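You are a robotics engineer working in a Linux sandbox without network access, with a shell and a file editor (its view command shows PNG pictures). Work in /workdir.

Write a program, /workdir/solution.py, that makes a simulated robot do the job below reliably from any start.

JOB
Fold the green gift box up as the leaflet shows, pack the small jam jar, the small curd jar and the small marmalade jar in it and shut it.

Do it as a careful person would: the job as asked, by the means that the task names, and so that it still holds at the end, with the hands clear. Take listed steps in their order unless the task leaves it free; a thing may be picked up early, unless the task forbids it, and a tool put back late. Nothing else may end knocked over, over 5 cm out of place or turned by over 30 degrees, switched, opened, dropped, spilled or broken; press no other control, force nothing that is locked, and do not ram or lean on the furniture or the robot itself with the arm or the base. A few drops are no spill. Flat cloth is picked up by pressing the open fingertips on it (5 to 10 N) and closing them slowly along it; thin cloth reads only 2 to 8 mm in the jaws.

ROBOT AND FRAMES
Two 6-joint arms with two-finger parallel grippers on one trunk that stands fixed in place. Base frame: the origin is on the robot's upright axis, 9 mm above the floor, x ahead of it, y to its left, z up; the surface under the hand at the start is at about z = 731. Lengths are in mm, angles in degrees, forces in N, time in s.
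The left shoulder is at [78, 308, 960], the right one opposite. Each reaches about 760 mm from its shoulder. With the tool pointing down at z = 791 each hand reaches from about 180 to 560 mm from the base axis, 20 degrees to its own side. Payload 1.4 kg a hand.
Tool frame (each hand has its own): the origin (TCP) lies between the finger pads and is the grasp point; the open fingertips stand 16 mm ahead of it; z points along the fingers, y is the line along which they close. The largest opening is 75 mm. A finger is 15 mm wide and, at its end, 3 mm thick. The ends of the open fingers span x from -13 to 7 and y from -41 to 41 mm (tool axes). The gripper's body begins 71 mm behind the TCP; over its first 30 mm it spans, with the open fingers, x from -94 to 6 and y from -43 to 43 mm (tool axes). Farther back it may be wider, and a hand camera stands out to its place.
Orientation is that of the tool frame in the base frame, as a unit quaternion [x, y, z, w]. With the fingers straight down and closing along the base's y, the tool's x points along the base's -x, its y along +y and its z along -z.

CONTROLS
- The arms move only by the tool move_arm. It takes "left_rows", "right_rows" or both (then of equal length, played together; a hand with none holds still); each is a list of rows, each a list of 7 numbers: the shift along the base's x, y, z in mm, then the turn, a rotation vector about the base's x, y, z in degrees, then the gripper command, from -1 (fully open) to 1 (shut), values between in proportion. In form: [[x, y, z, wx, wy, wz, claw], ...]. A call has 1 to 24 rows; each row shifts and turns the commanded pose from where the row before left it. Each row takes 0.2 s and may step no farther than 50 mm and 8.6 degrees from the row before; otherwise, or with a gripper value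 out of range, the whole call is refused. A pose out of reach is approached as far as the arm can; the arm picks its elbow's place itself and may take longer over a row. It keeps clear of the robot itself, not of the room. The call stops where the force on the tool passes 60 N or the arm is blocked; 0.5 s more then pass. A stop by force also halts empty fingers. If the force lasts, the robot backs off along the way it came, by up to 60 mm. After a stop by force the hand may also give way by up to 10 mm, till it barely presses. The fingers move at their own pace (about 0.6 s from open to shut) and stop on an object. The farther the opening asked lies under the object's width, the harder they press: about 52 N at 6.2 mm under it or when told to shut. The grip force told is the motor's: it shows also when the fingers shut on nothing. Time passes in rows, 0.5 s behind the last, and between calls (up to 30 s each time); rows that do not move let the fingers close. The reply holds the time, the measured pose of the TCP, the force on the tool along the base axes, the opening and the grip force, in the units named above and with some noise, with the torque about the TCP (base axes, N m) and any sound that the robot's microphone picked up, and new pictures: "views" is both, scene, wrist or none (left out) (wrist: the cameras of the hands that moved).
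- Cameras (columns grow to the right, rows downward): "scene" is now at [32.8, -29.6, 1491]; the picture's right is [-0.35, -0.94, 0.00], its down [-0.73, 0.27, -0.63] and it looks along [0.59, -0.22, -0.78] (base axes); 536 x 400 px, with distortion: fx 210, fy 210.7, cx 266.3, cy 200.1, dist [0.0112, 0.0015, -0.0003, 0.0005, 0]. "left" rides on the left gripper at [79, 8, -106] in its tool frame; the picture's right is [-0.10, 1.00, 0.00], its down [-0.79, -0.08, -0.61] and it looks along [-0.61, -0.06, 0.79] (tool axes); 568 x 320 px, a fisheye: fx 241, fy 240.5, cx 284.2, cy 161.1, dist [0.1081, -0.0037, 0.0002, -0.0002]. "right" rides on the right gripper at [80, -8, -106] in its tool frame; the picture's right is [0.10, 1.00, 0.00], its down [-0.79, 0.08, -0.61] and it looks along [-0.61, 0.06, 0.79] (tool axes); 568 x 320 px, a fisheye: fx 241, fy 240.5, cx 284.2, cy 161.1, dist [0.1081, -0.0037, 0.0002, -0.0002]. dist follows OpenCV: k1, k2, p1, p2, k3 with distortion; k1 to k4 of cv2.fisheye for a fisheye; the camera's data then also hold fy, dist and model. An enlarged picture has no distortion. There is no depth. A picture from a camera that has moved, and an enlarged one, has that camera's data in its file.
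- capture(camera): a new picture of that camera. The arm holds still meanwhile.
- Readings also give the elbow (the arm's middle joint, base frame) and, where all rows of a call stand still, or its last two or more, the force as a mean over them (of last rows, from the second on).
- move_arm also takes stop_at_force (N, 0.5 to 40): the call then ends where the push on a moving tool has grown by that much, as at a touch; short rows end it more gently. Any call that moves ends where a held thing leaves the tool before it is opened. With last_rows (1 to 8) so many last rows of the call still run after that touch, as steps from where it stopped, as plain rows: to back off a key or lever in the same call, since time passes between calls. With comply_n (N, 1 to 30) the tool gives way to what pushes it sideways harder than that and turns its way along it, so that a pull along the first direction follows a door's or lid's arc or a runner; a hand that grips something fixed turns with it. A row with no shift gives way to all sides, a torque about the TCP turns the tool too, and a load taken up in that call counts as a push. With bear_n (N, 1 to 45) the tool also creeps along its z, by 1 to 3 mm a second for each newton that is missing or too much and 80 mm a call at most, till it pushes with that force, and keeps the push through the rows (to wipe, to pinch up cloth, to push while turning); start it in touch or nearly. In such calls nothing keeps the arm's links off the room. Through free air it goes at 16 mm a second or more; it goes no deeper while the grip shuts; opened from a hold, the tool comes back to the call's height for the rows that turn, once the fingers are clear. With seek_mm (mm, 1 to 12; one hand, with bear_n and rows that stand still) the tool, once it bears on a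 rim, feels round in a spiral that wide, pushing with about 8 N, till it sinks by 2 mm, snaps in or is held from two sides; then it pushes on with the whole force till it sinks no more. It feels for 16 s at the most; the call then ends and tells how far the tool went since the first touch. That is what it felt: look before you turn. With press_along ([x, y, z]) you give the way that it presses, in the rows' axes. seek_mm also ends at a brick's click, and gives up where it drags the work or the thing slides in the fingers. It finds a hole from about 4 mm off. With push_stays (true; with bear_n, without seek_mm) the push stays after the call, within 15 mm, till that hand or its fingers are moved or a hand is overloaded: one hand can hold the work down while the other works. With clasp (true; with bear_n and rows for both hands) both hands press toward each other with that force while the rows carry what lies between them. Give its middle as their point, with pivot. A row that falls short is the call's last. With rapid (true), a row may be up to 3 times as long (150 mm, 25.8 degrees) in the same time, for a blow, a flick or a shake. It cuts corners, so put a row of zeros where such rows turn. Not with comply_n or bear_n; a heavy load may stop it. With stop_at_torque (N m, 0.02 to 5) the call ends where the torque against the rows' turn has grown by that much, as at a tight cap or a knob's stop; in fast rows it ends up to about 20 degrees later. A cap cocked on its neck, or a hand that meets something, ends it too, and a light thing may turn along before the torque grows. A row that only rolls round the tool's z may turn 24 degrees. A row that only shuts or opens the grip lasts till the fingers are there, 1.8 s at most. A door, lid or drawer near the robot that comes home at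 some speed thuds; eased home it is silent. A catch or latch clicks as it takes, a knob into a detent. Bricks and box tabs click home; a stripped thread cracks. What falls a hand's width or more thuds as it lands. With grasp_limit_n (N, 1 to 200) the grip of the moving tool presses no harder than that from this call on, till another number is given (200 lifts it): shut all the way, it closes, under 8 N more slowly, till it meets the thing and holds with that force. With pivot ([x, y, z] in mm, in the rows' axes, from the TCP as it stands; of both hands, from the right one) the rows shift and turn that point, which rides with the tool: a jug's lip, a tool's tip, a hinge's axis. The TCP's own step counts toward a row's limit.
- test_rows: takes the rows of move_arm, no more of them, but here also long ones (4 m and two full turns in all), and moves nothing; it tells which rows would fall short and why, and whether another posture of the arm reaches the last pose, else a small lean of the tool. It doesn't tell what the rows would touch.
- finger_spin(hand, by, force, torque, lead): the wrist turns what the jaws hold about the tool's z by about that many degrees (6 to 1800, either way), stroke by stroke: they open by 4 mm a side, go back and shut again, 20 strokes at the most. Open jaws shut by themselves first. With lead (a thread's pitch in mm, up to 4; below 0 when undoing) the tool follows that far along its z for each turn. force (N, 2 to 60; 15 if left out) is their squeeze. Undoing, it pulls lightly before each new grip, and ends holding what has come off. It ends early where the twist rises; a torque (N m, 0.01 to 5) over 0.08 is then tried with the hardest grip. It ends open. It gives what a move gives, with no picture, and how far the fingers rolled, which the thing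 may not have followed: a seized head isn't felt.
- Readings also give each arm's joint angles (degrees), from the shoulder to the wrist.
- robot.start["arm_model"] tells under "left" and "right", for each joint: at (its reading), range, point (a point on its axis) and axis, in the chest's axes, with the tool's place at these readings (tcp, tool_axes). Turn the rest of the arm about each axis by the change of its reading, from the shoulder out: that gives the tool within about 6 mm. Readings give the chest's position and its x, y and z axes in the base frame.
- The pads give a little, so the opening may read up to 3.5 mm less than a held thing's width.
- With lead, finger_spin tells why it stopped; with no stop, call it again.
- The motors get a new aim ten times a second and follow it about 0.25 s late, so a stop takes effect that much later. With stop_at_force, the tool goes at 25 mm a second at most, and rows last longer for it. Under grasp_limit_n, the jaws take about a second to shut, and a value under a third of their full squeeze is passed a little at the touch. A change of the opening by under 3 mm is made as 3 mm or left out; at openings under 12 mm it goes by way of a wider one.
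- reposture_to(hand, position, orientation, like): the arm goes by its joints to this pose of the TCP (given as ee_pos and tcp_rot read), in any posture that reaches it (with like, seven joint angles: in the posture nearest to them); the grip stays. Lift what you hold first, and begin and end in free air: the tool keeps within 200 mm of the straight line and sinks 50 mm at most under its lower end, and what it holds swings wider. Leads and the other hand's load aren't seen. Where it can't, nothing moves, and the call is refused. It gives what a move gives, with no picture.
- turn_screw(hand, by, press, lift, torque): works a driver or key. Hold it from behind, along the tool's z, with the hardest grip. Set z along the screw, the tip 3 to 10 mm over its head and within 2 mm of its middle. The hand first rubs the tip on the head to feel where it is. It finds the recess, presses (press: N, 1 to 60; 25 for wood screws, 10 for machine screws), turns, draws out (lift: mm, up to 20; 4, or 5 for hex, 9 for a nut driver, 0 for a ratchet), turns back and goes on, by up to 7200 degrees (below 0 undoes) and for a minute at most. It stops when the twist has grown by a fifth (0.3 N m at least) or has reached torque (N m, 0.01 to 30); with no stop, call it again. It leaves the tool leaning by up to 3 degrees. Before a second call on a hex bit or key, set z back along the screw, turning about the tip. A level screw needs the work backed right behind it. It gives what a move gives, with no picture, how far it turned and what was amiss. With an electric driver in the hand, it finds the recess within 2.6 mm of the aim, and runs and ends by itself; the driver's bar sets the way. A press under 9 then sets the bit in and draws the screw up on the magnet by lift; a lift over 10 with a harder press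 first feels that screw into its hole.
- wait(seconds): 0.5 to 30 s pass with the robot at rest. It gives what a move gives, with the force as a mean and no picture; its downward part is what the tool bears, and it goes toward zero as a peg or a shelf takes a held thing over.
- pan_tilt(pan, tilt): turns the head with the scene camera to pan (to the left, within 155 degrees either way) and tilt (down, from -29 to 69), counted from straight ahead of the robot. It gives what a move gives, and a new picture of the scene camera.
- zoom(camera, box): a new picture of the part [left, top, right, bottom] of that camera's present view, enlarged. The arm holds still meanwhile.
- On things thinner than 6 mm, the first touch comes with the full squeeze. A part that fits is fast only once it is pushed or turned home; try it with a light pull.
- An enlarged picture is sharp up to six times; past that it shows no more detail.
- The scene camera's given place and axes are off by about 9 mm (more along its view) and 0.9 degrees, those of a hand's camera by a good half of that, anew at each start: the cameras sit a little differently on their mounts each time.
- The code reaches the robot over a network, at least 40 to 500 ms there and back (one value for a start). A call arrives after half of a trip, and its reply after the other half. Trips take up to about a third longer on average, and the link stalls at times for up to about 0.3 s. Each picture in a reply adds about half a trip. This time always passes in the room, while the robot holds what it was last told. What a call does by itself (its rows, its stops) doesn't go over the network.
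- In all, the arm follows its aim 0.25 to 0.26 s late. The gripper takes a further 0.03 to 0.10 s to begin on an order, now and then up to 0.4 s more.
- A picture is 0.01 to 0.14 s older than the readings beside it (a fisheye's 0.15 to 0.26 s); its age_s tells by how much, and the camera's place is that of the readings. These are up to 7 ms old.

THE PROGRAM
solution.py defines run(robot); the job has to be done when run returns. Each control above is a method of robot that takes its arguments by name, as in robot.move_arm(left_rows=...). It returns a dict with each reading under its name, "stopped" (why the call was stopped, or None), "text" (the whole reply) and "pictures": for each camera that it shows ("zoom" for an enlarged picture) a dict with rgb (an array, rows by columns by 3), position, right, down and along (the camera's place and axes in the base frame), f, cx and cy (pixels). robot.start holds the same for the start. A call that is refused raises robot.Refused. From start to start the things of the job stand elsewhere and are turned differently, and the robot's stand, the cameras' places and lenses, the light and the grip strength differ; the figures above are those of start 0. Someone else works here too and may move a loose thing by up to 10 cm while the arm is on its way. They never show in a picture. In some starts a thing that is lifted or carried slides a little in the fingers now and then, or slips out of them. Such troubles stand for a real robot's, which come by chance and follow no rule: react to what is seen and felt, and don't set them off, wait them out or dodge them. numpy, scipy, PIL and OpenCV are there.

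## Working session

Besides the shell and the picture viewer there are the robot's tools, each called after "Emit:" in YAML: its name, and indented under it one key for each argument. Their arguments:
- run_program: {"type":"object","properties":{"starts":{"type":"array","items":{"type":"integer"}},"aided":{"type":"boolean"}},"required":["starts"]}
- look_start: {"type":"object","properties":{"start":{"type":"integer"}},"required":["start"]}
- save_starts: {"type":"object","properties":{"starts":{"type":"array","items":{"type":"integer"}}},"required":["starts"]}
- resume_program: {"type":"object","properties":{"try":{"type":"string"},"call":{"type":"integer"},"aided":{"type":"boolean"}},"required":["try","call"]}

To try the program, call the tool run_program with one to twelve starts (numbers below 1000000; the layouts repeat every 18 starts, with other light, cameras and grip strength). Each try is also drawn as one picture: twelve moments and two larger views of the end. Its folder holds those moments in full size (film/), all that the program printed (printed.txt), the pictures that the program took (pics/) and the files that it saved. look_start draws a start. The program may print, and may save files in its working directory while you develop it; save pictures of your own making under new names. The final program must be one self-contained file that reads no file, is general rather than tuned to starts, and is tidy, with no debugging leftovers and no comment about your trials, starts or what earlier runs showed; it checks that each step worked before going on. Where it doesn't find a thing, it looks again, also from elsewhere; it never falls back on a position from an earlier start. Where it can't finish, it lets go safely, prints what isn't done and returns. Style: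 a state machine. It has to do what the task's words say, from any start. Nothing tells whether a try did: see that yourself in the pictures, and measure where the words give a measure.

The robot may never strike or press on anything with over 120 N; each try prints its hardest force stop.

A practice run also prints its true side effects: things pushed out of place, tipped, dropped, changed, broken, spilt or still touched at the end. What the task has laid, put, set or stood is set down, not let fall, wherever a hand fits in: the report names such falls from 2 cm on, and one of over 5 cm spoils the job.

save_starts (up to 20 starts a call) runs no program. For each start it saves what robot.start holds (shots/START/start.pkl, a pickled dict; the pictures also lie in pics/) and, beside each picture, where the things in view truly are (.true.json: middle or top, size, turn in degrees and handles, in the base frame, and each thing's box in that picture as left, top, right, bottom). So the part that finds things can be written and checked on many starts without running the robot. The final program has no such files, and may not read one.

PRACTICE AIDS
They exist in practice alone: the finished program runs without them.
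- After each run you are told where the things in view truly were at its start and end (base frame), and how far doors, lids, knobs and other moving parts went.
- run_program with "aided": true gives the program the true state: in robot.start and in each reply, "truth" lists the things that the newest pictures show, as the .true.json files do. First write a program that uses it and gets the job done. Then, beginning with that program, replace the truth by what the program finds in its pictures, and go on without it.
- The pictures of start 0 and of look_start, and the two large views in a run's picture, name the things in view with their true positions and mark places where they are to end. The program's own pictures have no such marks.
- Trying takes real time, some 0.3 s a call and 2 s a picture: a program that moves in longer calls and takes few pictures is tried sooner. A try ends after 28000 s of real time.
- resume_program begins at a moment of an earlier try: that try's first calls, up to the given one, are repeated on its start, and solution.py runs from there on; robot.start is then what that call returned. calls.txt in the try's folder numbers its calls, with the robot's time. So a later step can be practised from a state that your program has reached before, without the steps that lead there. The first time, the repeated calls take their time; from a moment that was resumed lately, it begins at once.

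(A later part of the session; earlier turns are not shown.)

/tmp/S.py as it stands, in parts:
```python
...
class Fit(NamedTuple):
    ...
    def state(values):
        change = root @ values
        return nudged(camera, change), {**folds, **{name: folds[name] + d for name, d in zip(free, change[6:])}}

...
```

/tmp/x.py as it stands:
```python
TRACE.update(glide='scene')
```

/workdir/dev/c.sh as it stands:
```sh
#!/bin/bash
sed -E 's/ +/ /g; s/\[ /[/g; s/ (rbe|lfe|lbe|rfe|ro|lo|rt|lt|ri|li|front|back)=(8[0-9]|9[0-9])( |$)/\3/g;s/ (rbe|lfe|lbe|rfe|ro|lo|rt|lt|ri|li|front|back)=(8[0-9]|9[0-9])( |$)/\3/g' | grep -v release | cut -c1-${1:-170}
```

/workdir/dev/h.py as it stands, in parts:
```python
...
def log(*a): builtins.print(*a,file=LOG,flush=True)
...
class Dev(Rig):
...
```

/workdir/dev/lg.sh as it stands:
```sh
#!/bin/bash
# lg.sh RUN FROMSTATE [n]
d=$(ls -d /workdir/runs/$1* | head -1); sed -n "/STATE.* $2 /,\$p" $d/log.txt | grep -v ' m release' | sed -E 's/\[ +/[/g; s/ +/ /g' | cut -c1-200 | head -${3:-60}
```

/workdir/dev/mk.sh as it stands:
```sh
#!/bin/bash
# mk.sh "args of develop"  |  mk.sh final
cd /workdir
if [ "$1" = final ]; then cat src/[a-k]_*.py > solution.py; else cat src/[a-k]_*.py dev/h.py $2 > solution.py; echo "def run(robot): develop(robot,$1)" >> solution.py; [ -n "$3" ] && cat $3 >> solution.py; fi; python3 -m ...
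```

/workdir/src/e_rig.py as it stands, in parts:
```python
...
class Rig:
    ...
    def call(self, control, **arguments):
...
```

```bash
cd /workdir && cat > dev/split2.py <<'E'

# goal-by-goal truth for two-handed moves: SPLIT2={func: camera}
SPLIT2={}
_move=Dev.move
def move(s,paths,**a):
    who=s.who()
    if who not in SPLIT2 or len(paths)<2: return _move(s,paths,**a)
    for gs in zip(*paths.values()):
        _move(s,{h:[g] for h,g in zip(paths,gs)},**a);s.call('capture',camera=SPLIT2[who]);log('      >',s.n,s.state())
Dev.move=move
E
(cat dev/split2.py; echo "SPLIT2.update(roll_side='left')") > /tmp/x.py; dev/mk.sh "resume=('140_start78',387),until='RIGHT_ROLL',most=1" /tmp/x.py; sed -n '/^def hand_parts/,/^def check/p' dev/chk.py | head -30; grep -n "PANELS" -B22 -A28 src/a_geom.py | sed -n 1,90p
```

```text
def hand_parts(w,side=1):
    parts={}
    for nm,s in (('f+',1),('f-',-1)):
        p=[]
        for h in np.arange(0,87,3.):
            t=np.interp(h,[0,27,60,87],[2.7,7.4,21,22]);x0=max(-94,-6.2-0.92*h)
            for x in np.linspace(x0,6.3,max(2,int((6.3-x0)/5)+1)):
                tt=t if x>-12 else np.interp(x,[x0,-12],[max(2.7,t*.6),t])
                p+=[(x,s*w/2,-h),(x,s*(w/2+tt),-h)]
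        parts[nm]=np.array(p)
    def box(a,b,st=7):
        g=np.stack(np.meshgrid(*[np.linspace(i,j,int(abs(j-i)/st)+2) for i,j in zip(a,b)]),-1).reshape(-1,3)
        return g[(np.isclose(g,a)|np.isclose(g,b)).any(1)]
    parts['body']=box((-94,-44,-112),(7,44,-84))
    parts['wrist']=np.r_[box((-74,-30,-270),(-14,30,-110),9),box((-138,-28,-205),(-78,28,-130),9)]
    parts['cam']=np.r_[box((68,-8*side-15,-152),(106,-8*side+15,-113)),box((-14,-12,-138),(68,12,-124))]
    return parts
DM={}
for n,p in PANELS.items():
    m=np.ones((1400,1400),np.uint8);cv2.fillPoly(m,[np.round((np.array(p[3],float)+350)*2).astype(np.int32)],0)
    DM[n]=cv2.distanceTransform(m,cv2.DIST_L2,5)/2
def panel_dist(pts,folds):
    out={}
    for n,T in panel_frames(folds).items():
        q=carry(inverse(T),pts);i=np.clip(np.round((q[:,:2]+350)*2).astype(int),0,1399)
        out[n]=np.hypot(DM[n][i[:,1],i[:,0]],np.maximum(0,abs(q[:,2]-1.5)-1.5))
    return out
SH=lambda n:''.join(w[0] for w in n.split()) if ' ' in n else n
def check(tag,hand,P,w,folds={},other=None,boxes=((400,0,740,-90),),near=8):
139-    panels = {
140-        "bottom": ("table", (0, -HALF_Y), X, both_halves([(HALF_X, -HALF_Y), (HALF_X, HALF_Y)])),
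141-        "front": ("table", (0, -HALF_Y), -X, both_halves(
142-            [(4.2, -104), (9.4, -108.3), (11.3, -LID_Y), (90.3, -LID_Y), (90.3, -HALF_Y)])),
143-        "back": ("bottom", (0, HALF_Y), X, both_halves([(90.3, HALF_Y), (90.3, LID_Y)])),
144-        "lid": ("back", (0, LID_Y), X, both_halves([(82.5, LID_Y), (82.5, FLAP_Y)])),
145-        "flap": ("lid", (0, FLAP_Y), X, both_halves(
146-            [(77.2, FLAP_Y), (77.2, 249), (75.6, 257), (70.7, 264), (64, 268.5), (55, END_Y)])),
147-    }
148-    for side, s in (("left", -1), ("right", 1)):
149-        def add(name, parent, hinge, outline):
150-            panels[f"{side} {name}"] = (parent, (s * hinge, 0), -s * Y,
151-                                        [(s * x, y) for x, y in outline])
152-        add("front ear", "front", EAR_X, [(x, -y) for x, y in ear])
153-        add("back ear", "back", EAR_X, ear)
154-        add("wing", "lid", WING_X, wing)
155-        add("outer", "bottom", HALF_X, [(HALF_X, 52.2), (TOP_X, 52.2), (TOP_X, -52.2), (HALF_X, -52.2)])
156-        add("top", f"{side} outer", TOP_X, [(TOP_X, 48.2), (INNER_X, 48), (INNER_X, -48), (TOP_X, -48.2)])
157-        add("inner", f"{side} top", INNER_X, inner)
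158-    return panels
159-
160-
161:PANELS = blank_panels()
162-
163-
164-def panel_frames(folds):
165-    """For each panel, the motion from the flat blank to its folded place."""
166-    frames = {}
167:    for name, (parent, point, axis, _) in PANELS.items():
168-        fold = about(vec(*point, BOARD / 2), axis * folds.get(name, 0.0))
169-        frames[name] = fold if parent == "table" else frames[parent] @ fold
170-    return frames
171-
172-
173-def along_outline(corners, spacing):
174-    """Points along a closed outline, and the outline's direction at each."""
175-    corners = np.asarray(corners, float)
176-    points, directions = [], []
177-    for a, b in zip(corners, np.roll(corners, -1, 0)):
178-        count = max(1, round(np.linalg.norm(b - a) / spacing))
179-        points += [a + (b - a) * (i + 0.5) / count for i in range(count)]
180-        directions += [unit(b - a)] * count
181-    return np.array(points), np.array(directions)
182-
183-
184-def at_height(points, z):
185-    return np.column_stack([points, np.full(len(points), z)])
186-
187-
188-def box_outlines(folds):
189-    """The corners of each panel in the box frame."""
190:    return [carry(T, at_height(PANELS[name][3], BOARD / 2)) for name, T in panel_frames(folds).items()]
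```

Emit:
resume_program:
  try: "140_start78"
  call: 387
  aided: true

```text
start 78: the program ran to its end; ended at 812 s after 53 calls; force stops 0; side effects: none; picture: runs/141_start78/film.png
truly, at the start (base frame, mm): green gift box middle [460.0, -132.0, 741.0], turned -88.0 degrees; small jam jar middle [658.0, 65.0, 760.0], turned -49.0 degrees; green gift box inside top [464.0, -132.0, 743.0], turned -88.0 degrees; small curd jar middle [429.0, 149.0, 760.0], turned -6.0 degrees; small marmalade jar middle [346.0, -348.0, 760.0], turned -61.0 degrees; green gift box front wall middle [377.0, -136.0, 741.0], turned to 0.0 degrees (shut 90.0, open 0.0); green gift box right front ear middle [382.0, -248.0, 741.0], turned to -0.0 degrees (shut 90.0, open 0.0); green gift box right outer wall middle [464.0, -257.0, 741.0], turned to -0.0 degrees (shut 90.0, open 0.0); green gift box right wall top middle [466.0, -292.0, 741.0], turned to -0.0 degrees (shut 90.0, open 0.0); green gift box left front ear middle [374.0, -23.0, 741.0], turned to -0.0 degrees (shut 90.0, open 0.0); green gift box right inner wall middle [467.0, -326.0, 741.0], turned to -0.0 degrees (shut 90.0, open 0.0); green gift box right back ear middle [545.0, -242.0, 741.0], turned to 0.0 degrees (shut 90.0, open 0.0); green gift box back wall middle [543.0, -129.0, 741.0], turned to -0.0 degrees (shut 90.0, open 0.0); green gift box left outer wall middle [455.0, -8.0, 741.0], turned to -0.0 degrees (shut 90.0, open 0.0); green gift box left wall top middle [453.0, 27.0, 741.0], turned to -0.0 degrees (shut 90.0, open 0.0); green gift box left back ear middle [537.0, -17.0, 741.0], turned to 0.0 degrees (shut 90.0, open 0.0)
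truly, at the end (base frame, mm): green gift box middle [423.0, 12.0, 741.0], turned -90.0 degrees; small jam jar middle [681.0, 234.0, 760.0], turned -35.0 degrees; green gift box inside top [427.0, 12.0, 743.0], turned -90.0 degrees; small curd jar middle [605.0, 332.0, 760.0], turned 21.0 degrees; small marmalade jar middle [342.0, -418.0, 760.0], turned -75.0 degrees; green gift box right lid wing middle [510.0, -94.0, 841.0], turned to 0.0 degrees (shut 90.0, open 0.0); green gift box right front ear middle [391.0, -78.0, 773.0], turned to 90.7 degrees (shut 90.0, open 0.0); green gift box right inner wall middle [421.0, -161.0, 803.0], turned to 1.3 degrees (shut 90.0, open 0.0); green gift box right back ear middle [453.0, -79.0, 773.0], turned to 87.9 degrees (shut 90.0, open 0.0); green gift box right wall top middle [422.0, -135.0, 781.0], turned to 2.0 degrees (shut 90.0, open 0.0); green gift box right outer wall middle [422.0, -107.0, 760.0], turned to 36.5 degrees (shut 90.0, open 0.0); green gift box lid middle [511.0, 11.0, 841.0], turned to -38.2 degrees (shut 90.0, open 0.0); green gift box left inner wall middle [423.0, 116.0, 810.0], turned to 64.5 degrees (shut 90.0, open 0.0); green gift box front wall middle [369.0, 12.0, 772.0], turned to 86.0 degrees (shut 90.0, open 0.0); green gift box back wall middle [476.0, 11.0, 773.0], turned to 86.7 degrees (shut 90.0, open 0.0); green gift box left lid wing middle [512.0, 116.0, 841.0], turned to -1.1 degrees (shut 90.0, open 0.0)
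truly, parts that move: green gift box front wall turns from 90 (shut) to 0 (open) degrees: 0 at the start, 0 to 160.7 on the way, 86 at the end; green gift box right front ear turns from 90 (shut) to 0 (open) degrees: -0 at the start, -75.7 to 172 on the way, 90.7 at the end; green gift box right outer wall turns from 90 (shut) to 0 (open) degrees: -0 at the start, -0.2 to 80.9 on the way, 36.5 at the end; green gift box right wall top turns from 90 (shut) to 0 (open) degrees: -0 at the start, -0 to 7.7 on the way, 2 at the end; green gift box left front ear turns from 90 (shut) to 0 (open) degrees: -0 at the start, -75.7 to 171.9 on the way, 89.6 at the end; green gift box right inner wall turns from 90 (shut) to 0 (open) degrees: -0 at the start, -0 to 6.1 on the way, 1.3 at the end; green gift box right back ear turns from 90 (shut) to 0 (open) degrees: 0 at the start, -61.3 to 172 on the way, 87.9 at the end; green gift box back wall turns from 90 (shut) to 0 (open) degrees: -0 at the start, -0 to 156.9 on the way, 86.7 at the end
Trying to roll the left side wall in: the left outer panel stands at 50 degrees.
```

```bash
cd /workdir && dev/lg.sh 141 LEFT_ROLL 60 | cut -c1-170
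```

```text
STATE 387 LEFT_ROLL box 426 2 -89 rfe=91 lt=2 front=86 rt=2 rbe=90 ro=37 lo=36 lfe=91 lbe=79
 388 m finish_side R[189 -16 154] lag[1 1 1] F[1 0 1] w30.2
 389 m hold_back_ear R[90 15 103] lag[0 0 0] F[0 0 0] w30.2
 390 look hold_back_ear r #0 367/410 err[-14.6 2.7] -0.3 front=86/86 back=69/70 rbe=90/90
 391 m hold_back_ear R[89 36 40] lag[2 -2 -2] F[0 0 -1] w30.2
 392 m hold_back_ear R[91 35 36] lag[-1 0 2] F[0 0 -1] w30.2
 393 m hold_back_ear R[91 35 35] lag[-1 0 3] F[0 0 0] w2.1
 394 m hold_back_ear R[84 14 20] lag[-3 13 11] F[1 -2 -17] w2.1
 395 m roll_side L[-242 11 129] lag[-1 1 -1] F[0 0 0] w45.3
 396 m roll_side L[-192 12 36] lag[1 1 -1] F[2 1 -1] w39.4
 397 look roll_side l #1 121/143 err[-13.9 0.3] 0.3 front=86/86 back=91/93 lo=35/35 lt=2/2 li=0/1
 398 m roll_side L[-167 12 45] lag[2 1 0] F[2 1 -1] w43.4 R[86 14 21] lag[-5 12 11] F[1 -2 -17] w2.1
 > 399 box 425 7 -89 rbe=90 ro=37 lt=2 rfe=91 rt=2 lo=48 lbe=88 back=93
 400 m roll_side L[-135 13 70] lag[0 0 0] F[1 0 -1] w62.1 R[86 14 21] lag[-5 12 11] F[0 -2 -17] w2.1
 > 401 box 425 7 -89 rbe=90 ro=37 lt=4 li=2 rfe=91 rt=2 lo=75 lbe=89 lfe=90
 402 m roll_side L[-106 11 82] lag[-1 2 0] F[2 0 0] w70.1 R[86 14 21] lag[-5 12 11] F[0 -2 -17] w2.1
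 > 403 box 425 7 -89 rbe=90 lt=5 li=4 ro=37 rfe=91 rt=2 lo=90 lbe=90 lfe=90
 404 m roll_side L[-80 11 72] lag[1 2 3] F[3 1 -2] w64.0 R[86 14 21] lag[-5 12 11] F[-1 -2 -17] w2.1
 > 405 box 425 7 -89 lt=32 rbe=90 li=13 ro=37 rfe=91 lo=90 lbe=90 rt=2 lfe=90
 406 m roll_side L[-79 10 58] lag[1 -2 1] F[2 0 -4] w51.4 R[86 14 21] lag[-5 12 11] F[-1 -2 -17] w2.1
 > 407 box 425 7 -89 lt=65 rbe=90 li=13 lo=90 ro=37 rfe=91 lbe=90 lfe=90 rt=2
 408 look roll_side l #2 139/179 err[-15. -0.1] 0.4 lbe=80/90 lo=90/90 lt=65/65 li=13/13
 409 m roll_side L[-84 10 60] lag[2 -7 -4] F[1 0 -8] w31.4 R[86 15 21] lag[-5 11 11] F[0 -2 -17] w2.1
 > 410 box 425 7 -89 lt=68 rbe=90 li=25 ro=37 lo=90 rfe=91 lbe=90 lfe=90 rt=2
 411 m roll_side L[-82 10 62] lag[1 -7 -14] F[4 3 -15] w28.3 R[87 14 20] lag[-6 12 12] F[0 -2 -17] w2.1
 > 412 box 425 7 -89 lt=69 rbe=90 li=23 ro=37 rfe=91 lo=90 lbe=90 lfe=90 rt=2
 413 m roll_side L[-80 11 64] lag[0 -8 -35] F[6 8 -24] w28.3 R[87 14 20] lag[-6 12 12] F[0 -2 -17] w2.1
 > 414 box 425 7 -89 rbe=90 lt=70 li=23 ro=37 rfe=91 lo=90 lbe=90 rt=2 lfe=90
 415 m roll_side L[-77 19 61] lag[-3 -16 -49] F[5 8 -27] w31.4 R[87 15 20] lag[-6 11 12] F[0 -2 -17] w2.1
 > 416 box 426 7 -89 rbe=90 lt=68 li=36 ro=37 rfe=91 lo=90 lbe=90 rt=2 lfe=90
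 417 m roll_side L[-83 20 61] lag[-1 -17 -49] F[6 8 -25] w23.0 R[87 15 20] lag[-6 11 12] F[0 -2 -17] w2.1
 > 418 box 426 7 -89 rbe=90 lt=68 li=42 ro=37 rfe=91 lo=90 lbe=90 rt=2 lfe=90
 419 m roll_side L[-90 20 62] lag[0 -17 -49] F[5 8 -23] w8.8 R[87 16 21] lag[-6 11 11] F[0 -2 -17] w2.1
 > 420 box 426 7 -89 rbe=90 lt=68 ro=37 li=84 rfe=91 lo=90 lbe=90 rt=2 lfe=90
 ! 421 stopped in row 9 (left hand): the held thing left the tool; the commanded pose is now the measured one
 422 m roll_side L[-93 22 63] lag[3 -19 -51] F[-1 4 -17] w7.8 R[89 19 24] lag[-8 8 8] F[2 -2 -6] w2.1
 > 423 box 427 7 -89 lt=52 rbe=89 ro=37 li=114 rfe=91 lo=90 lbe=89 rt=2 lfe=89
 424 m roll_side L[-105 6 4] lag[11 -3 1] F[-6 -1 -7] w18.9 R[90 10 20] lag[-9 16 12] F[5 -2 -17] w2.1
 > 425 box 424 11 -91 lo=90 li=113 rbe=86 lfe=90 lbe=90 ro=36 lt=67 rfe=91 rt=2
 426 m roll_side L[-93 5 6] lag[0 -2 2] F[0 -1 2] w18.6 R[85 11 21] lag[-4 16 11] F[1 -2 -18] w2.1
 > 427 box 424 11 -91 lo=90 rbe=87 li=108 lfe=90 ro=36 lbe=90 rfe=91 lt=64 rt=2
 428 m roll_side L[-87 5 9] lag[-3 -2 1] F[-1 -1 2] w29.8 R[85 11 21] lag[-4 16 11] F[1 -2 -18] w2.1
 > 429 box 424 11 -91 rbe=87 li=101 lo=89 lfe=90 ro=36 lbe=89 rfe=91 lt=60 rt=2
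 430 m roll_side L[-86 7 90] lag[-4 -4 0] F[-1 -1 3] w29.6 R[85 10 20] lag[-4 16 11] F[1 -2 -17] w2.1
 > 431 box 423 11 -90 rbe=88 ro=36 li=64 rfe=91 rt=2 lt=39 lfe=90 lbe=88 lo=52
 432 look roll_side l #3 147/171 err[-13.5 1.4] 0.7 lbe=80/88 lo=50/52 lt=45/39 li=60/64
!! Trying to roll the left side wall in: the left outer panel stands at 50 degrees.
END 440 State.RECOVER box 423 12 -90 rfe=91 rbe=88 rt=2 ro=36 lid=-38 li=64 front=86 back=87 cpu 23
```

```bash
cd /workdir && sed -n 128,138p src/a_geom.py; grep -E 'STATE.*RECOVER' runs/140_start{59,77}/log.txt | grep -oE 'back=[0-9]+' | head; for d in runs/139_* runs/140_*; do echo -n "$(basename $d): "; grep -E 'look (roll_side|hold_back)' $d/log.txt | grep -oE '(front|back)=[0-9]+/[0-9]+|[lr]t=6[0-9]/[0-9]+' | sed -E 's/=[0-9]+\///' | head -9| tr '\n' ' '; echo; done
```

```text
def blank_panels():
    """name: (parent, point on the hinge, hinge axis, outline)

    The front wall and the bottom both turn about their common crease, which stays on the table.
    """
    ear = [(EAR_X, 55), (133.5, 55), (137.3, 59), (137.3, 96), (112.7, 110.3), (EAR_X, 111.8)]
    wing = [(WING_X, 117.5), (91, 118.5), (102.3, 123), (109, 127.5), (119, 137), (127.6, 147),
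            (136, 159), (136, 187.6), (WING_X, 206.6)]
    inner = [(INNER_X, 48), (END_X, 45.2), (END_X, -45.2), (INNER_X, -48)]
back=85
back=85
back=90
back=90
back=89
back=91
back=91
back=91
back=91
back=91
139_start72: front85 back71 back86 lt55 front90 rt64 
139_start74: front84 back70 back87 lt66 front90 
139_start75: front85 back71 back87 lt65 front90 back88 
139_start76: 
139_start77: 
139_start78: 
139_start80: front89 back66 back86 lt60 front90 back88 rt63 
139_start81: front84 back69 back86 lt64 front91 
139_start82: front85 back71 back86 lt55 front91 back88 
139_start83: front86 back69 back86 lt64 front91 
139_start84: front88 back70 back87 lt61 front90 
139_start87: front84 back70 back87 lt62 front91 rt77 
140_start59: front85 back68 back90 lt62 front84 back85 back88 lt36 front84 
140_start75: front85 back72 back87 lt62 front90 back88 
140_start76: 
140_start77: front87 back67 front87 back93 lt64 front87 back84 back93 lt37 
140_start78: front86 back70 back93 lt65 front86 back87 back93 lt37 front86 
140_start80: front85 back69 back86 lt57 front90 rt64 
140_start88: front85 back69 back87 lt61 front90 
140_start89: front83 back68 back86 lt62 front91 back88 
140_start91: front85 back70 back87 lt62 front91 rt65 
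140_start93: front85 back71 back86 lt64 front90 back88 
```

```bash
cd /workdir && for d in runs/12[29]_* runs/139_* runs/140_*; do echo -n "$(basename $d): "; (grep -E ' m hold_back_ear.* -[12][0-9]\] w' $d/log.txt | head -1 | grep -oE 'lag.*'; grep -E 'look roll_side' $d/log.txt | head -1 | grep -oE 'back=[0-9/]+';  grep -A1 -E 'look roll_side' $d/log.txt | grep ' m roll' | sed -n 2p | grep -oE 'R\[.*') | tr '\n' ' ' | dev/c.sh; echo; done | grep .
```

```text
122_start36: lag[-3 5 5] F[0 -2 -18] w2.1 back=85/86 R[86 22 28] lag[-5 5 4] F[-1 -2 -20] w2.1 
122_start40: lag[-7 9 4] F[0 -1 -20] w2.4 back=85/86 R[88 17 27] lag[-7 10 5] F[-1 -2 -20] w2.4 
122_start41: lag[-5 9 7] F[0 -2 -18] w2.1 back=84/86 R[87 17 25] lag[-6 10 7] F[-1 -1 -19] w2.1 
122_start42: lag[-3 8 8] F[0 -2 -17] w2.1 back=85/86 R[86 20 24] lag[-5 6 8] F[0 -2 -18] w2.1 
122_start43: 
122_start44: lag[-8 9 9] F[0 -3 -17] w2.0 back=85/86 R[89 19 23] lag[-8 7 8] F[-1 -3 -17] w2.0 
122_start47: lag[-5 7 5] F[0 -2 -19] w2.2 back=84/86 R[88 20 26] lag[-7 7 5] F[-1 -2 -19] w2.2 
122_start48: lag[-4 6 3] F[0 -2 -19] w2.2 back=85/86 R[87 21 29] lag[-6 5 3] F[-1 -2 -20] w2.2 
122_start49: lag[-5 8 6] F[0 -2 -18] w2.1 back=84/86 R[87 17 25] lag[-6 9 7] F[-1 -2 -18] w2.1 
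122_start50: lag[-9 7 4] F[-1 -1 -20] w2.1 back=84/85 R[89 20 28] lag[-8 6 4] F[-1 -2 -20] w2.1 
122_start51: lag[-3 4 3] F[0 -2 -19] w2.2 back=85/87 R[87 23 28] lag[-6 3 4] F[-1 -2 -19] w2.2 
122_start52: lag[-5 8 7] F[0 -2 -17] w2.0 back=85/86 R[86 19 26] lag[-5 7 6] F[-1 -2 -18] w2.0 
129_start55: lag[-5 6 6] F[0 -2 -18] w2.1 back=85/87 R[86 21 27] lag[-5 6 5] F[-1 -2 -19] w2.1 
129_start56: lag[-4 5 4] F[0 -2 -19] w2.0 back=85/86 R[88 20 27] lag[-7 7 4] F[-1 -2 -19] w2.0 
129_start57: lag[-9 5 1] F[-1 -1 -21] w2.2 back=85/86 R[90 23 31] lag[-9 3 1] F[-1 -2 -20] w2.2 
129_start59: 
129_start61: lag[-5 6 5] F[0 -2 -19] w2.0 back=85/87 R[87 21 26] lag[-6 5 5] F[-1 -2 -19] w2.0 
129_start63: lag[-5 3 3] F[0 -2 -19] w2.1 back=85/87 R[87 22 28] lag[-6 5 4] F[-1 -2 -20] w2.1 
129_start64: 
129_start65: lag[-4 7 3] F[0 -2 -19] w2.2 back=84/86 R[88 20 27] lag[-7 6 5] F[-1 -2 -19] w2.2 
129_start67: lag[-5 7 5] F[0 -2 -19] w2.1 back=84/85 R[88 20 27] lag[-6 6 5] F[-1 -2 -19] w2.1 
129_start68: lag[-5 5 4] F[0 -2 -19] w2.1 back=84/87 R[88 21 27] lag[-7 5 5] F[-1 -2 -19] w2.1 
129_start71: lag[-4 8 6] F[0 -2 -19] w2.1 back=84/86 R[86 21 26] lag[-5 5 6] F[0 -3 -18] w2.1 
129_start79: lag[-6 7 7] F[0 -2 -18] w2.0 back=85/86 R[87 21 26] lag[-6 6 6] F[-1 -2 -19] w2.0 
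139_start72: lag[-8 5 4] F[0 -2 -19] w2.0 back=85/86 R[89 24 29] lag[-7 3 3] F[-1 -2 -19] w2.0 
139_start74: lag[-6 6 5] F[0 -2 -19] w2.2 back=85/87 R[88 21 27] lag[-7 5 5] F[-1 -3 -18] w2.2 
139_start75: lag[-7 6 2] F[0 -1 -20] w2.0 back=85/87 R[90 24 30] lag[-9 2 2] F[-1 -2 -19] w2.0 
139_start76: 
139_start77: 
139_start78: 
139_start80: lag[-4 6 7] F[0 -2 -17] w2.0 back=85/86 R[86 19 25] lag[-5 7 7] F[-1 -2 -19] w2.0 
139_start81: lag[-9 5 3] F[-1 -2 -20] w2.1 back=85/86 R[89 24 29] lag[-8 3 2] F[-1 -2 -19] w2.1 
139_start82: lag[-8 4 4] F[0 -2 -19] w2.1 back=85/86 R[89 24 28] lag[-8 3 3] F[-1 -2 -19] w2.1 
139_start83: lag[-4 8 7] F[0 -2 -17] w2.2 back=84/86 R[87 21 25] lag[-6 5 7] F[-1 -3 -16] w2.2 
139_start84: lag[-3 6 5] F[0 -2 -18] w2.0 back=85/87 R[87 20 26] lag[-5 6 6] F[-1 -3 -18] w2.0 
139_start87: lag[-4 4 3] F[0 -2 -19] w2.1 back=85/87 R[87 22 30] lag[-6 4 2] F[-1 -1 -20] w2.1 
140_start59: lag[-4 10 8] F[1 -2 -18] w2.2 back=87/90 R[87 15 22] lag[-6 12 10] F[0 -3 -17] w2.2 
140_start75: lag[-5 3 3] F[0 -2 -19] w2.0 back=85/87 R[89 22 29] lag[-8 5 3] F[-1 -2 -20] w2.0 
140_start76: 
140_start77: lag[-5 19 12] F[1 -1 -18] w2.0 back=90/93 R[88 10 21] lag[-6 16 11] F[0 -1 -17] w2.0 
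140_start78: lag[-4 14 9] F[0 -1 -18] w2.1 back=91/93 R[87 14 24] lag[-6 12 8] F[0 -1 -19] w2.1 
140_start80: lag[-2 5 5] F[0 -2 -18] w2.0 back=85/86 R[87 19 26] lag[-6 7 6] F[-1 -2 -19] w2.0 
140_start88: lag[-1 7 9] F[1 -3 -16] w2.1 back=85/87 R[87 19 23] lag[-6 7 8] F[0 -2 -17] w2.1 
140_start89: lag[-5 8 8] F[1 -3 -17] w2.0 back=84/86 R[86 21 24] lag[-5 5 8] F[0 -3 -16] w2.2 
140_start91: lag[-6 4 3] F[0 -2 -19] w2.1 back=85/87 R[88 21 29] lag[-7 5 3] F[-1 -2 -20] w2.1 
140_start93: lag[-6 6 1] F[0 -1 -21] w2.1 back=84/86 R[88 22 32] lag[-7 5 0] F[-1 -1 -22] w2.1 
```

```bash
cd /workdir && dev/lg.sh 140_start76 SIDES 62 | grep -v ' J ' | cut -c1-170
```

```text
STATE 509 SIDES box 426 -1 -97 lbe=81 rfe=91 front=88 rbe=88 lfe=9 back=62
 510 m raise_side R[249 -28 100] lag[1 3 -1] F[0 1 0] w0.0
 511 m raise_side R[249 -25 25] lag[1 0 -1] F[0 -1 0] w0.0
 512 m pinch_front L[-47 -73 79] lag[2 1 2] F[0 0 -1] w35.5
 513 look pinch_front l #92 215/247 err[-2.8 0.5] -0.5 front=88/88 lfe=86/9
 514 m pinch_front L[-46 -55 39] lag[1 1 0] F[0 0 -1] w35.5
 515 m pinch_front L[-46 -55 38] lag[1 1 2] F[0 0 -1] w2.5
 516 m raise_side L[-47 -66 64] lag[2 3 4] F[-1 0 2] w2.5
 517 m raise_side R[213 -23 7] lag[-4 -2 2] F[-1 0 0] w0.0
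 518 m raise_side L[-52 -67 35] lag[7 8 4] F[0 0 -15] w2.5
 519 m raise_side R[96 -6 113] lag[0 0 -1] F[-2 0 -1] w0.0
 520 m raise_side R[191 -6 54] lag[-1 0 0] F[-1 1 -1] w0.0
 521 look raise_side r #93 247/287 err[-4.7 -1.4] -1.1 lfe=86/8 ro=36/36 rt=2/1 ri=1/1
 522 m raise_side R[189 -12 142] lag[1 -3 -2] F[1 0 1] w0.0
 523 m let_go L[-47 -58 35] lag[0 -2 0] F[0 0 0] w29.5
 524 m let_go L[-64 -65 126] lag[0 -1 0] F[0 0 2] w29.5
 525 m raise_side L[-250 -25 99] lag[1 0 0] F[0 0 0] w0.0
 526 m raise_side L[-250 -26 23] lag[1 1 1] F[0 0 0] w0.0
 527 m pinch_front R[45 -61 84] lag[0 0 -1] F[-1 0 -2] w36.4
 528 look pinch_front r #95 231/250 err[-4.6 1. ] -0.7 front=79/80 lfe=86/8
 529 m pinch_front R[46 -62 40] lag[-1 0 -1] F[-1 0 -3] w36.4
 530 m pinch_front R[45 -61 40] lag[0 -1 -1] F[-1 0 -2] w2.5
 531 m raise_side R[49 -65 65] lag[-4 2 2] F[0 0 1] w2.5
 532 m raise_side L[-211 -23 7] lag[2 -2 2] F[0 -1 1] w0.0
 533 m raise_side R[55 -64 36] lag[-10 6 3] F[-1 0 -16] w2.5
 534 m raise_side L[-91 -10 110] lag[-5 4 1] F[-2 -1 1] w0.0
 535 m raise_side L[-190 -6 52] lag[0 0 1] F[-1 -2 1] w0.0
 536 look raise_side l #96 241/259 err[-6. 2.9] -0.5 lfe=86/8 lo=1/-0 lt=8/16 li=6/-1
 537 m raise_side L[-190 -16 138] lag[0 1 2] F[-1 -1 1] w0.0
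!! Trying to raise the side walls: the left outer panel stands at 1 degrees.
STATE 545 RECOVER box 422 2 -95 rfe=91 front=81 ro=36 rbe=88 back=67 lid=-39 lfe=8 lbe=81
 546 m search_box L[-418 -208 239] lag[0 0 1] F[0 0 1] w14.0 R[457 -123 241] lag[0 -1 -1] F[0 0 1] w16.6
 548 look search_box s #98 603/642 err[-7.3 1.6] -0.3 front=82 lfe=86/8 lo=0/-0 lt=8/16 li=6/-1 ro=36/36
STATE 548 TURN box 422 2 -95 lfe=8 lt=16 ro=36 rfe=91
STATE 548 SIDES box 422 2 -95 lfe=8 lt=16 ro=36 rfe=91
 549 m raise_side L[-250 -23 99] lag[1 -2 0] F[0 0 0] w0.0
 550 m raise_side L[-250 -26 23] lag[1 1 1] F[1 0 -1] w0.0
 551 m pinch_front R[46 -59 84] lag[-1 0 0] F[-1 0 -2] w35.8
 552 look pinch_front r #103 256/266 err[-6.6 1.6] -0.4 front=81/81 lfe=86/8 lt=8/16 li=6/-1
 553 m pinch_front R[46 -61 39] lag[-1 1 0] F[-1 0 -2] w35.8
 554 m pinch_front R[45 -61 38] lag[0 1 1] F[0 0 -1] w2.5
 555 m raise_side R[48 -65 65] lag[-3 2 3] F[0 0 2] w2.5
 556 m raise_side L[-208 -26 8] lag[-1 1 1] F[-1 0 1] w0.0
 557 m raise_side R[50 -65 35] lag[-5 7 4] F[0 0 -14] w2.5
 558 m raise_side L[-92 -9 111] lag[-4 3 0] F[0 1 0] w0.0
 559 m raise_side L[-190 -6 53] lag[0 0 0] F[-1 -1 0] w0.0
 560 look raise_side l #104 246/263 err[-5.4 2.2] 0.5 lfe=86/8 lo=1/-0 lt=12/22 li=8/-1
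 561 m raise_side L[-189 -18 138] lag[-1 3 2] F[0 0 1] w0.0
!! Trying to raise the side walls: the left outer panel stands at 1 degrees.
STATE 569 RECOVER box 417 1 -94 rfe=91 front=81 ro=36 rbe=88 back=69 lid=-38 lfe=8 lbe=81
 570 m search_box L[-422 -197 240] lag[-1 1 0] F[0 0 0] w14.0 R[456 -126 241] lag[-1 0 -1] F[0 0 1] w16.6
 572 look search_box s #106 605/646 err[-7.5 1.4] -0.8 lfe=86/8 lo=-0/-0 lt=13/22 li=9/-1
STATE 572 TURN box 417 1 -94 lfe=8 lt=22 ro=36 rfe=91
STATE 572 SIDES box 417 1 -94 lfe=8 lt=22 ro=36 rfe=91
 573 m raise_side L[-250 -26 98] lag[0 1 1] F[1 0 0] w0.0
 574 m raise_side L[-249 -25 25] lag[-1 0 -1] F[1 0 -1] w0.0
 575 m pinch_front R[45 -60 83] lag[0 0 1] F[0 0 -1] w34.7
 576 look pinch_front r #111 246/259 err[-7.1 1.7] -0.9 front=81/81 lfe=86/8 lt=13/22 li=9/-1
 577 m pinch_front R[46 -60 39] lag[-1 0 0] F[0 0 -2] w34.7
 578 m pinch_front R[46 -61 38] lag[-1 1 1] F[0 0 -1] w2.5
 579 m raise_side R[49 -65 65] lag[-4 2 3] F[0 0 2] w2.5
 580 m raise_side L[-208 -26 9] lag[-1 1 0] F[0 0 0] w0.0
```

```bash
cd /workdir && dev/lg.sh 140_start76 EARS 62 | grep -v ' J ' | sed '/STATE.*SIDES/q' | tail -22 | cut -c1-170;  dev/lg.sh 140_start91 PACK 162 | grep -v ' J ' | grep -E 'STATE|look' | head -24| cut -c1-130; dev/lg.sh 140_start91 LID 62 | grep -v ' J ' | head -42 | cut -c1-170
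```

```text
 489 look press r #84 319/354 err[-6.4 0.9] -0.6
 490 m press R[34 -6 4] lag[-2 3 0] F[-2 1 -5] w0.0
 491 m press R[40 -12 -3] lag[-8 9 7] F[-1 0 -22] w0.0
 492 m fold_ear L[-146 -109 15] lag[2 1 1] F[1 0 -2] w0.0
 493 look fold_ear l #85 232/247 err[-4.9 -1.1] -0.5 front=79/80 lfe=-38/-38
 494 m fold_ear L[-108 -97 16] lag[3 6 3] F[1 1 -1] w0.0
 495 m fold_ear L[-107 -97 16] lag[2 5 3] F[2 1 -1] w0.0
 496 m fold_ear L[-107 -96 16] lag[2 4 2] F[3 2 -2] w0.0
 497 m fold_ear L[-107 -95 17] lag[2 4 2] F[3 3 -2] w0.0
 498 m fold_ear L[-104 -90 19] lag[-1 -2 0] F[2 2 0] w0.0
 499 m fold_ear L[-61 -66 26] lag[0 21 6] F[-1 0 1] w0.0
 500 m fold_ear L[-129 -29 101] lag[0 0 0] F[-1 0 2] w0.0
 501 look fold_ear l #86 249/270 err[-4.2 1.3] -0.0 front=69/88 lfe=86/9
 502 m fold_ear L[-157 94 23] lag[0 0 -1] F[0 0 -1] w0.0
 503 look fold_ear l #89 199/215 err[-4.6 1.2] -0.5 front=69/88 back=79/79 lbe=-34/-35
 504 m fold_ear L[-110 103 13] lag[0 1 0] F[0 0 0] w0.0
 505 m fold_ear L[-62 58 34] lag[1 -8 -2] F[1 1 -1] w0.0
 506 m fold_ear L[-130 30 100] lag[1 -1 1] F[-1 -1 2] w0.0
 507 look fold_ear l #90 280/309 err[-4.9 0.9] -0.4 front=69/88 back=61/62 lfe=86/9 lbe=81/81
 508 m lift_off R[41 -17 17] lag[-1 1 0] F[0 0 1] w0.0
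 509 m lift_off R[40 -16 108] lag[0 0 -1] F[0 0 1] w0.0
STATE 509 SIDES box 426 -1 -97 lbe=81 rfe=91 front=88 rbe=88 lfe=9 back=62
STATE 368 PACK box 406 10 -89 rt=94 ri=86 ro=90 rfe=90 rbe=89 lid=-35 lt=94 front=90 back=89 jam[652, 291, 762] cur[570, 352, 762]
 395 look pack_jar l #70 44/52 err[4. -0.6] 0.3
 407 look arrange_jars s #71 378/393 err[3.9 -1.1] 0.4
 419 look pack_jar l #72 109/143 err[2.1 -0.4] 0.6
 431 look arrange_jars s #74 369/387 err[2.5 -0.7] 0.5
 439 look pack_jar r #75 162/189 err[2.2 -1.4] 0.5
 450 look arrange_jars s #76 382/395 err[2.4 -1.5] 0.5
STATE 451 WINGS box 406 10 -89 lt=94 lfe=90 lo=90 rt=94 li=86 rfe=90 lbe=89 ro=90 jam[403, 8, 765] cur[409, 59, 765] mar[413, -42,
 454 look fold_wings l #77 135/152 err[2.3 -1.2] 0.5 lid=-34
 455 look fold_wings r #78 150/168 err[2.4 -1.5] 0.5 lid=-35
 460 look fold_wings l #79 152/184 err[2.9 -1.7] 0.5 lid=-36/-38 lw=52/52
 461 look fold_wings r #80 174/193 err[3.2 -2.3] 0.5 lid=-37/-38 rw=56/56
STATE 461 FLAP box 407 3 -85 lw=52 rw=56 rt=94 lt=94 ro=90 rbe=90 flap=10 ri=86 lbe=90 lid=-38 lo=90
 464 look press l #81 155/170 err[3.1 -2.4] 0.3
 468 look fold_flap r #82 247/282 err[0.6 -1. ] 0.7 lid=-38/-38 flap=12/10
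 475 look fold_flap r #83 230/267 err[3. -0.4] -0.3 lid=-11 flap=65
STATE 475 LID box 409 2 -84 lw=52 rw=56 lt=94 rt=94 lo=90 ro=90 lfe=90 rfe=90 li=86 ri=86 lbe=90
 478 look press l #84 144/194 err[2.4 -0.4] 0.5 lw=52/59
 482 look clamp_wing r #85 131/160 err[1.1 -0.2] -0.0 lid=-15/-16 rw=56/56
 486 look unclamp_wing r #86 211/273 err[2.6 0.7] -0.2 lid=-11/-13 rw=79/80
 491 look pinch_front r #88 102/166 err[2. 0.3] 0.6 front=91/90
 496 look clamp_wing l #90 113/140 err[3.6 -0.6] 0.7 lid=-17/-21 lw=51/52
 502 look clamp_wing r #91 143/171 err[3.4 -0.5] 0.6 lid=-13/-17 lw=148/52 rw=79/80
 504 look lead_wings_in r #92 109/152 err[0.6 0.8] 0.4 lid=-0/-2 lw=148/52
STATE 475 LID box 409 2 -84 lw=52 rw=56 lt=94 rt=94 lo=90 ro=90 lfe=90 rfe=90 li=86 ri=86 lbe=90
 476 m lower_lid L[-190 -13 140] lag[0 -2 0] F[0 0 0] w0.0 R[191 -14 140] lag[-1 -1 0] F[-1 0 0] w36.1
 477 m press L[-91 -4 77] lag[3 0 3] F[1 1 -2] w0.0
 478 look press l #84 144/194 err[2.4 -0.4] 0.5 lw=52/59
 479 m press L[-91 -8 66] lag[3 4 0] F[2 1 -5] w0.0
 480 m press L[-95 -16 57] lag[7 12 9] F[1 0 -26] w0.0
 481 m clamp_wing R[165 59 130] lag[0 -2 -2] F[0 0 0] w45.1
 482 look clamp_wing r #85 131/160 err[1.1 -0.2] -0.0 lid=-15/-16 rw=56/56
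 ! 483 stopped in row 11 (right hand): the held thing left the tool; the commanded pose is now the measured one
 484 m clamp_wing R[57 47 123] lag[-6 -6 4] F[-2 -3 -1] w25.0
 485 m unclamp_wing R[191 -16 138] lag[-1 1 2] F[1 0 1] w46.1
 486 look unclamp_wing r #86 211/273 err[2.6 0.7] -0.2 lid=-11/-13 rw=79/80
 487 m lift_off L[-32 51 150] lag[-59 -63 -64] F[-16 -5 -5] w0.0
 488 m lift_off L[-31 49 190] lag[-59 -62 -64] F[-17 -6 -5] w0.0
 489 m lead_wings_in L[-130 43 205] lag[-60 -58 -65] F[-12 5 -11] w0.0
 490 m pinch_front R[44 -56 82] lag[1 4 3] F[0 0 0] w37.1
 491 look pinch_front r #88 102/166 err[2. 0.3] 0.6 front=91/90
 492 m pinch_front R[45 -55 39] lag[0 4 1] F[0 0 -1] w37.1
 493 m pinch_front R[46 -53 38] lag[-1 2 2] F[0 0 -1] w2.5
 494 m hold_front R[48 -54 36] lag[-3 3 4] F[1 0 -12] w2.5
 495 m clamp_wing L[-119 128 180] lag[-45 -66 -54] F[-22 -48 2] w46.4
 496 look clamp_wing l #90 113/140 err[3.6 -0.6] 0.7 lid=-17/-21 lw=51/52
 497 m clamp_wing L[-2 112 190] lag[-50 -71 -62] F[-31 -39 -6] w25.4
 498 m let_go R[46 -54 37] lag[0 1 -1] F[0 0 -1] w30.6
 499 m let_go R[70 -55 126] lag[0 2 -1] F[1 0 1] w30.6
 501 m clamp_wing R[165 42 128] lag[-1 1 -1] F[0 -1 1] w45.5
 502 look clamp_wing r #91 143/171 err[3.4 -0.5] 0.6 lid=-13/-17 lw=148/52 rw=79/80
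 503 m clamp_wing R[52 42 126] lag[-1 -1 1] F[0 -2 -2] w25.4
 504 look lead_wings_in r #92 109/152 err[0.6 0.8] 0.4 lid=-0/-2 lw=148/52
 505 m lead_wings_in L[-3 61 192] lag[-49 -66 -101] F[-24 -20 -31] w25.4 R[53 15 113] lag[-2 -20 -21] F[-4 -2 -7] w25.5
 506 m unclamp_wing L[-137 50 210] lag[-53 -65 -70] F[-9 7 -14] w46.1
 507 look unclamp_wing l #94 42/68 err[7.9 -3. ] 7.2 lid=40/25 lw=85/43 rw=148/169
 508 m press L[-33 61 147] lag[-55 -65 -67] F[-11 -2 -12] w0.0
 509 look press l #96 55/80 err[8.3 0.4] -0.3 lid=40/29 lw=85/28 rw=148/162
 ! 510 stopped in row 1 (right hand): the held thing left the tool; the commanded pose is now the measured one
 511 m press L[-72 23 97] lag[-16 -27 -31] F[-1 -1 -9] w0.0
!! Trying to lower the lid with its wings inside: the left hand didn't land on the box.
STATE 519 RECOVER box 399 4 -101 flap=67 lw=39 rw=101 rt=94 lt=95 ro=90 lbe=90 ri=86 lo=90 li=85
 ! 520 right hand out of reach, approached as far as the arm can: row 21 (row 21: joint 4 at its end (1 is at the shoulder); short by 19.0 mm and 6.0 degrees)
 520 m search_box L[-385 -224 250] lag[-14 -23 -10] F[0 0 0] w14.0 R[432 -31 262] lag[32 -44 -22] F[0 0 0] w74.8
!! Trying to find the box again: a move was stopped: out of reach.
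STATE 526 RECOVER box 399 4 -101 rw=101 lw=39 rt=94 lt=95
```

```bash
cd /workdir && dev/lg.sh 140_start93 LID 62 | grep -v ' J ' | sed '/STATE.*RECOVER/q' | tail -8 | cut -c1-220; grep -B12 -m1 LOST runs/140_start91/log.txt | dev/c.sh 170 | tail -4
```

```text
 491 m pinch_front R[46 -54 39] lag[-1 3 1] F[0 0 -1] w2.5
 492 m hold_front R[49 -53 37] lag[-4 2 2] F[0 0 -13] w2.5
 493 m clamp_wing L[-128 147 184] lag[-36 -81 -62] F[-21 -64 -6] w46.0
 494 look clamp_wing l #84 141/169 err[2.9 5.9] 0.1 lid=-23/-26 lw=49/49
 ! 495 left hand out of reach, approached as far as the arm can: row 1 (row 1: joint 6 at its end (1 is at the shoulder); short by 10.0 mm and 1.0 degrees)
 495 m clamp_wing L[-122 149 187] lag[70 -108 -60] F[0 0 0] w46.0
!! Trying to lower the lid with its wings inside: a move was stopped: out of reach.
STATE 503 RECOVER box 426 -11 -100 rt=93 rw=81 rfe=89 ri=86 ro=90 flap=68 front=90 rbe=89 lid=-26 back=90 lt=94
 68 m glide L[-180 64 2] lag[-12 -18 -2] F[0 -1 -1] w0.0 R[84 -76 0] lag[0 -5 -3] F[-3 -4 -5] w0.0
 69 m glide L[-184 55 1] lag[-7 -10 -1] F[0 -1 -1] w0.0 R[83 -78 -1] lag[1 -3 -2] F[-3 -4 -5] w0.0
 70 m slide_blank L[-185 55 80] lag[1 1 2] F[0 0 2] w0.0 R[81 -78 79] lag[2 0 0] F[0 0 2] w0.0
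 71 LOST slide_blank #5 [(49, 226), (49, 225)] box 402 -34 -162 t15 
```

```bash
cd /workdir && dev/lg.sh 140_start93 LID 62 | grep -v ' J ' | head -18 | tail -13 | cut -c1-150; for d in runs/12[29]_* runs/139_* runs/140_*; do grep -A1 'left the tool' $d/log.txt | grep ' m ' | awk -v d=$(basename $d) '{print d, $1, $3, (index($0,"L[")>0?"L":"") (index($0,"R[")>0?"R":"")}'; done | tr '\n' ';'
```

```text
 478 m press L[-99 -12 55] lag[11 8 11] F[1 0 -26] w0.0
 479 m clamp_wing R[165 65 125] lag[0 -1 0] F[0 0 0] w44.8
 480 look clamp_wing r #79 141/155 err[2.2 5.7] 0.6 lid=-20/-20 rw=53/54
 ! 481 stopped in row 12 (right hand): the held thing left the tool; the commanded pose is now the measured one
 482 m clamp_wing R[57 44 121] lag[-5 -3 6] F[-1 -4 0] w25.1
 483 m unclamp_wing R[189 -17 140] lag[1 2 0] F[1 0 0] w46.0
 484 look unclamp_wing r #80 216/264 err[2. 6.3] 0.1 lid=-17/-19 rw=79/81
 485 m lift_off L[-39 63 155] lag[-56 -73 -69] F[-15 -6 -9] w0.0
 486 m lift_off L[-37 64 195] lag[-57 -73 -69] F[-17 -7 -8] w0.0
 487 m lead_wings_in L[-131 52 209] lag[-59 -67 -69] F[-9 7 -14] w0.0
 488 m pinch_front R[44 -54 85] lag[1 2 -1] F[-1 0 -2] w37.0
 489 look pinch_front r #82 147/172 err[0.7 7.7] 0.0 front=90/90
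 490 m pinch_front R[46 -55 39] lag[-1 4 0] F[0 0 -2] w37.0
122_start49 334 pack_jar L;129_start57 446 pack_jar L;129_start65 362 pack_jar L;
```

```bash
cd /workdir && sed -n '/^class Picture/,/^def /p' src/b_cam.py; sed -n '/^def draw_box/,/^def find_box/p' src/d_table.py
```

```text
class Picture:
    """A picture with its lens; pose is the camera's frame as the robot reads it.

    gains take out the camera's colour cast, card is the greenness of the box.
    """

    def __init__(self, data, gains=1.0, card=CARD_GREEN):
        self.card = card
        self.rgb = (np.asarray(data["rgb"]) * gains).astype(np.float32)
        self.height, self.width = self.rgb.shape[:2]
        axes = np.column_stack([data["right"], data["down"], data["along"]])
        self.pose = frame(data["position"], Rotation.from_matrix(axes).as_matrix())
        self.focal = vec(data["f"], data.get("fy", data["f"]))
        self.centre = vec(data["cx"], data["cy"])
        self.model = data.get("model")
        self.dist = np.asarray(data.get("dist", np.zeros(5)), float)

    def project(self, points):
        """Pixels of points given in the camera's frame."""
        x, y, z = np.asarray(points, float).T
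        k = self.dist
        if self.model == "fisheye":
            radius = np.hypot(x, y) + 1e-9
            angle = np.minimum(np.arctan2(radius, z), 1.75)
            a2 = angle * angle
            scale = angle * (1 + a2 * (k[0] + a2 * (k[1] + a2 * (k[2] + a2 * k[3])))) / radius
            x, y = x * scale, y * scale
        else:
            z = np.maximum(z, 1.0)
            x, y = np.clip(x / z, -4, 4), np.clip(y / z, -4, 4)
            r2 = x * x + y * y
            scale = 1 + r2 * (k[0] + r2 * (k[1] + r2 * k[4]))
            x, y = (x * scale + 2 * k[2] * x * y + k[3] * (r2 + 2 * x * x),
                    y * scale + 2 * k[3] * x * y + k[2] * (r2 + 2 * y * y))
        return np.stack([x, y], -1) * self.focal + self.centre

    def rays(self, pixels):
        """Unit directions, in the camera's frame, of the pixels."""
        pixels = np.asarray(pixels, float).reshape(-1, 1, 2)
        K = np.array([[self.focal[0], 0, self.centre[0]], [0, self.focal[1], self.centre[1]], [0, 0, 1]])
        undo = cv2.fisheye.undistortPoints if self.model == "fisheye" else cv2.undistortPoints
        rays = at_height(undo(pixels, K, self.dist)[:, 0], 1.0)
        return rays / np.linalg.norm(rays, axis=1, keepdims=True)

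    def holds(self, pixels, margin):
        inside = np.all((pixels > margin) & (pixels < vec(self.width, self.height) - 1 - margin), -1)
        if self.model == "fisheye":
            inside &= np.linalg.norm((pixels - self.centre) / self.focal, axis=-1) < 1.2
        return inside

    def colours(self, pixels):
        return sample(self.rgb, pixels)

    def is_card(self, rgb):
        return greenness(rgb) > 0.6 * self.card


def sample(image, pixels):
def draw_box(place, folds, eye, size, corner):
    """What the box hides of the table from an eye, on a map whose first cell lies at corner."""
    drawn = np.zeros(size, np.uint8)
    for outline in box_outlines(folds):
        rays = carry(place, outline) - eye
        cells = (eye[:2] + rays[:, :2] * (place[2, 3] - eye[2]) / rays[:, 2:] - corner) / CELL
        cv2.fillPoly(drawn, [np.round(cells[:, ::-1] * 8).astype(np.int32)], 1, shift=3)
    return drawn


def find_box(picture, camera, folds, near, reach, swing):
```

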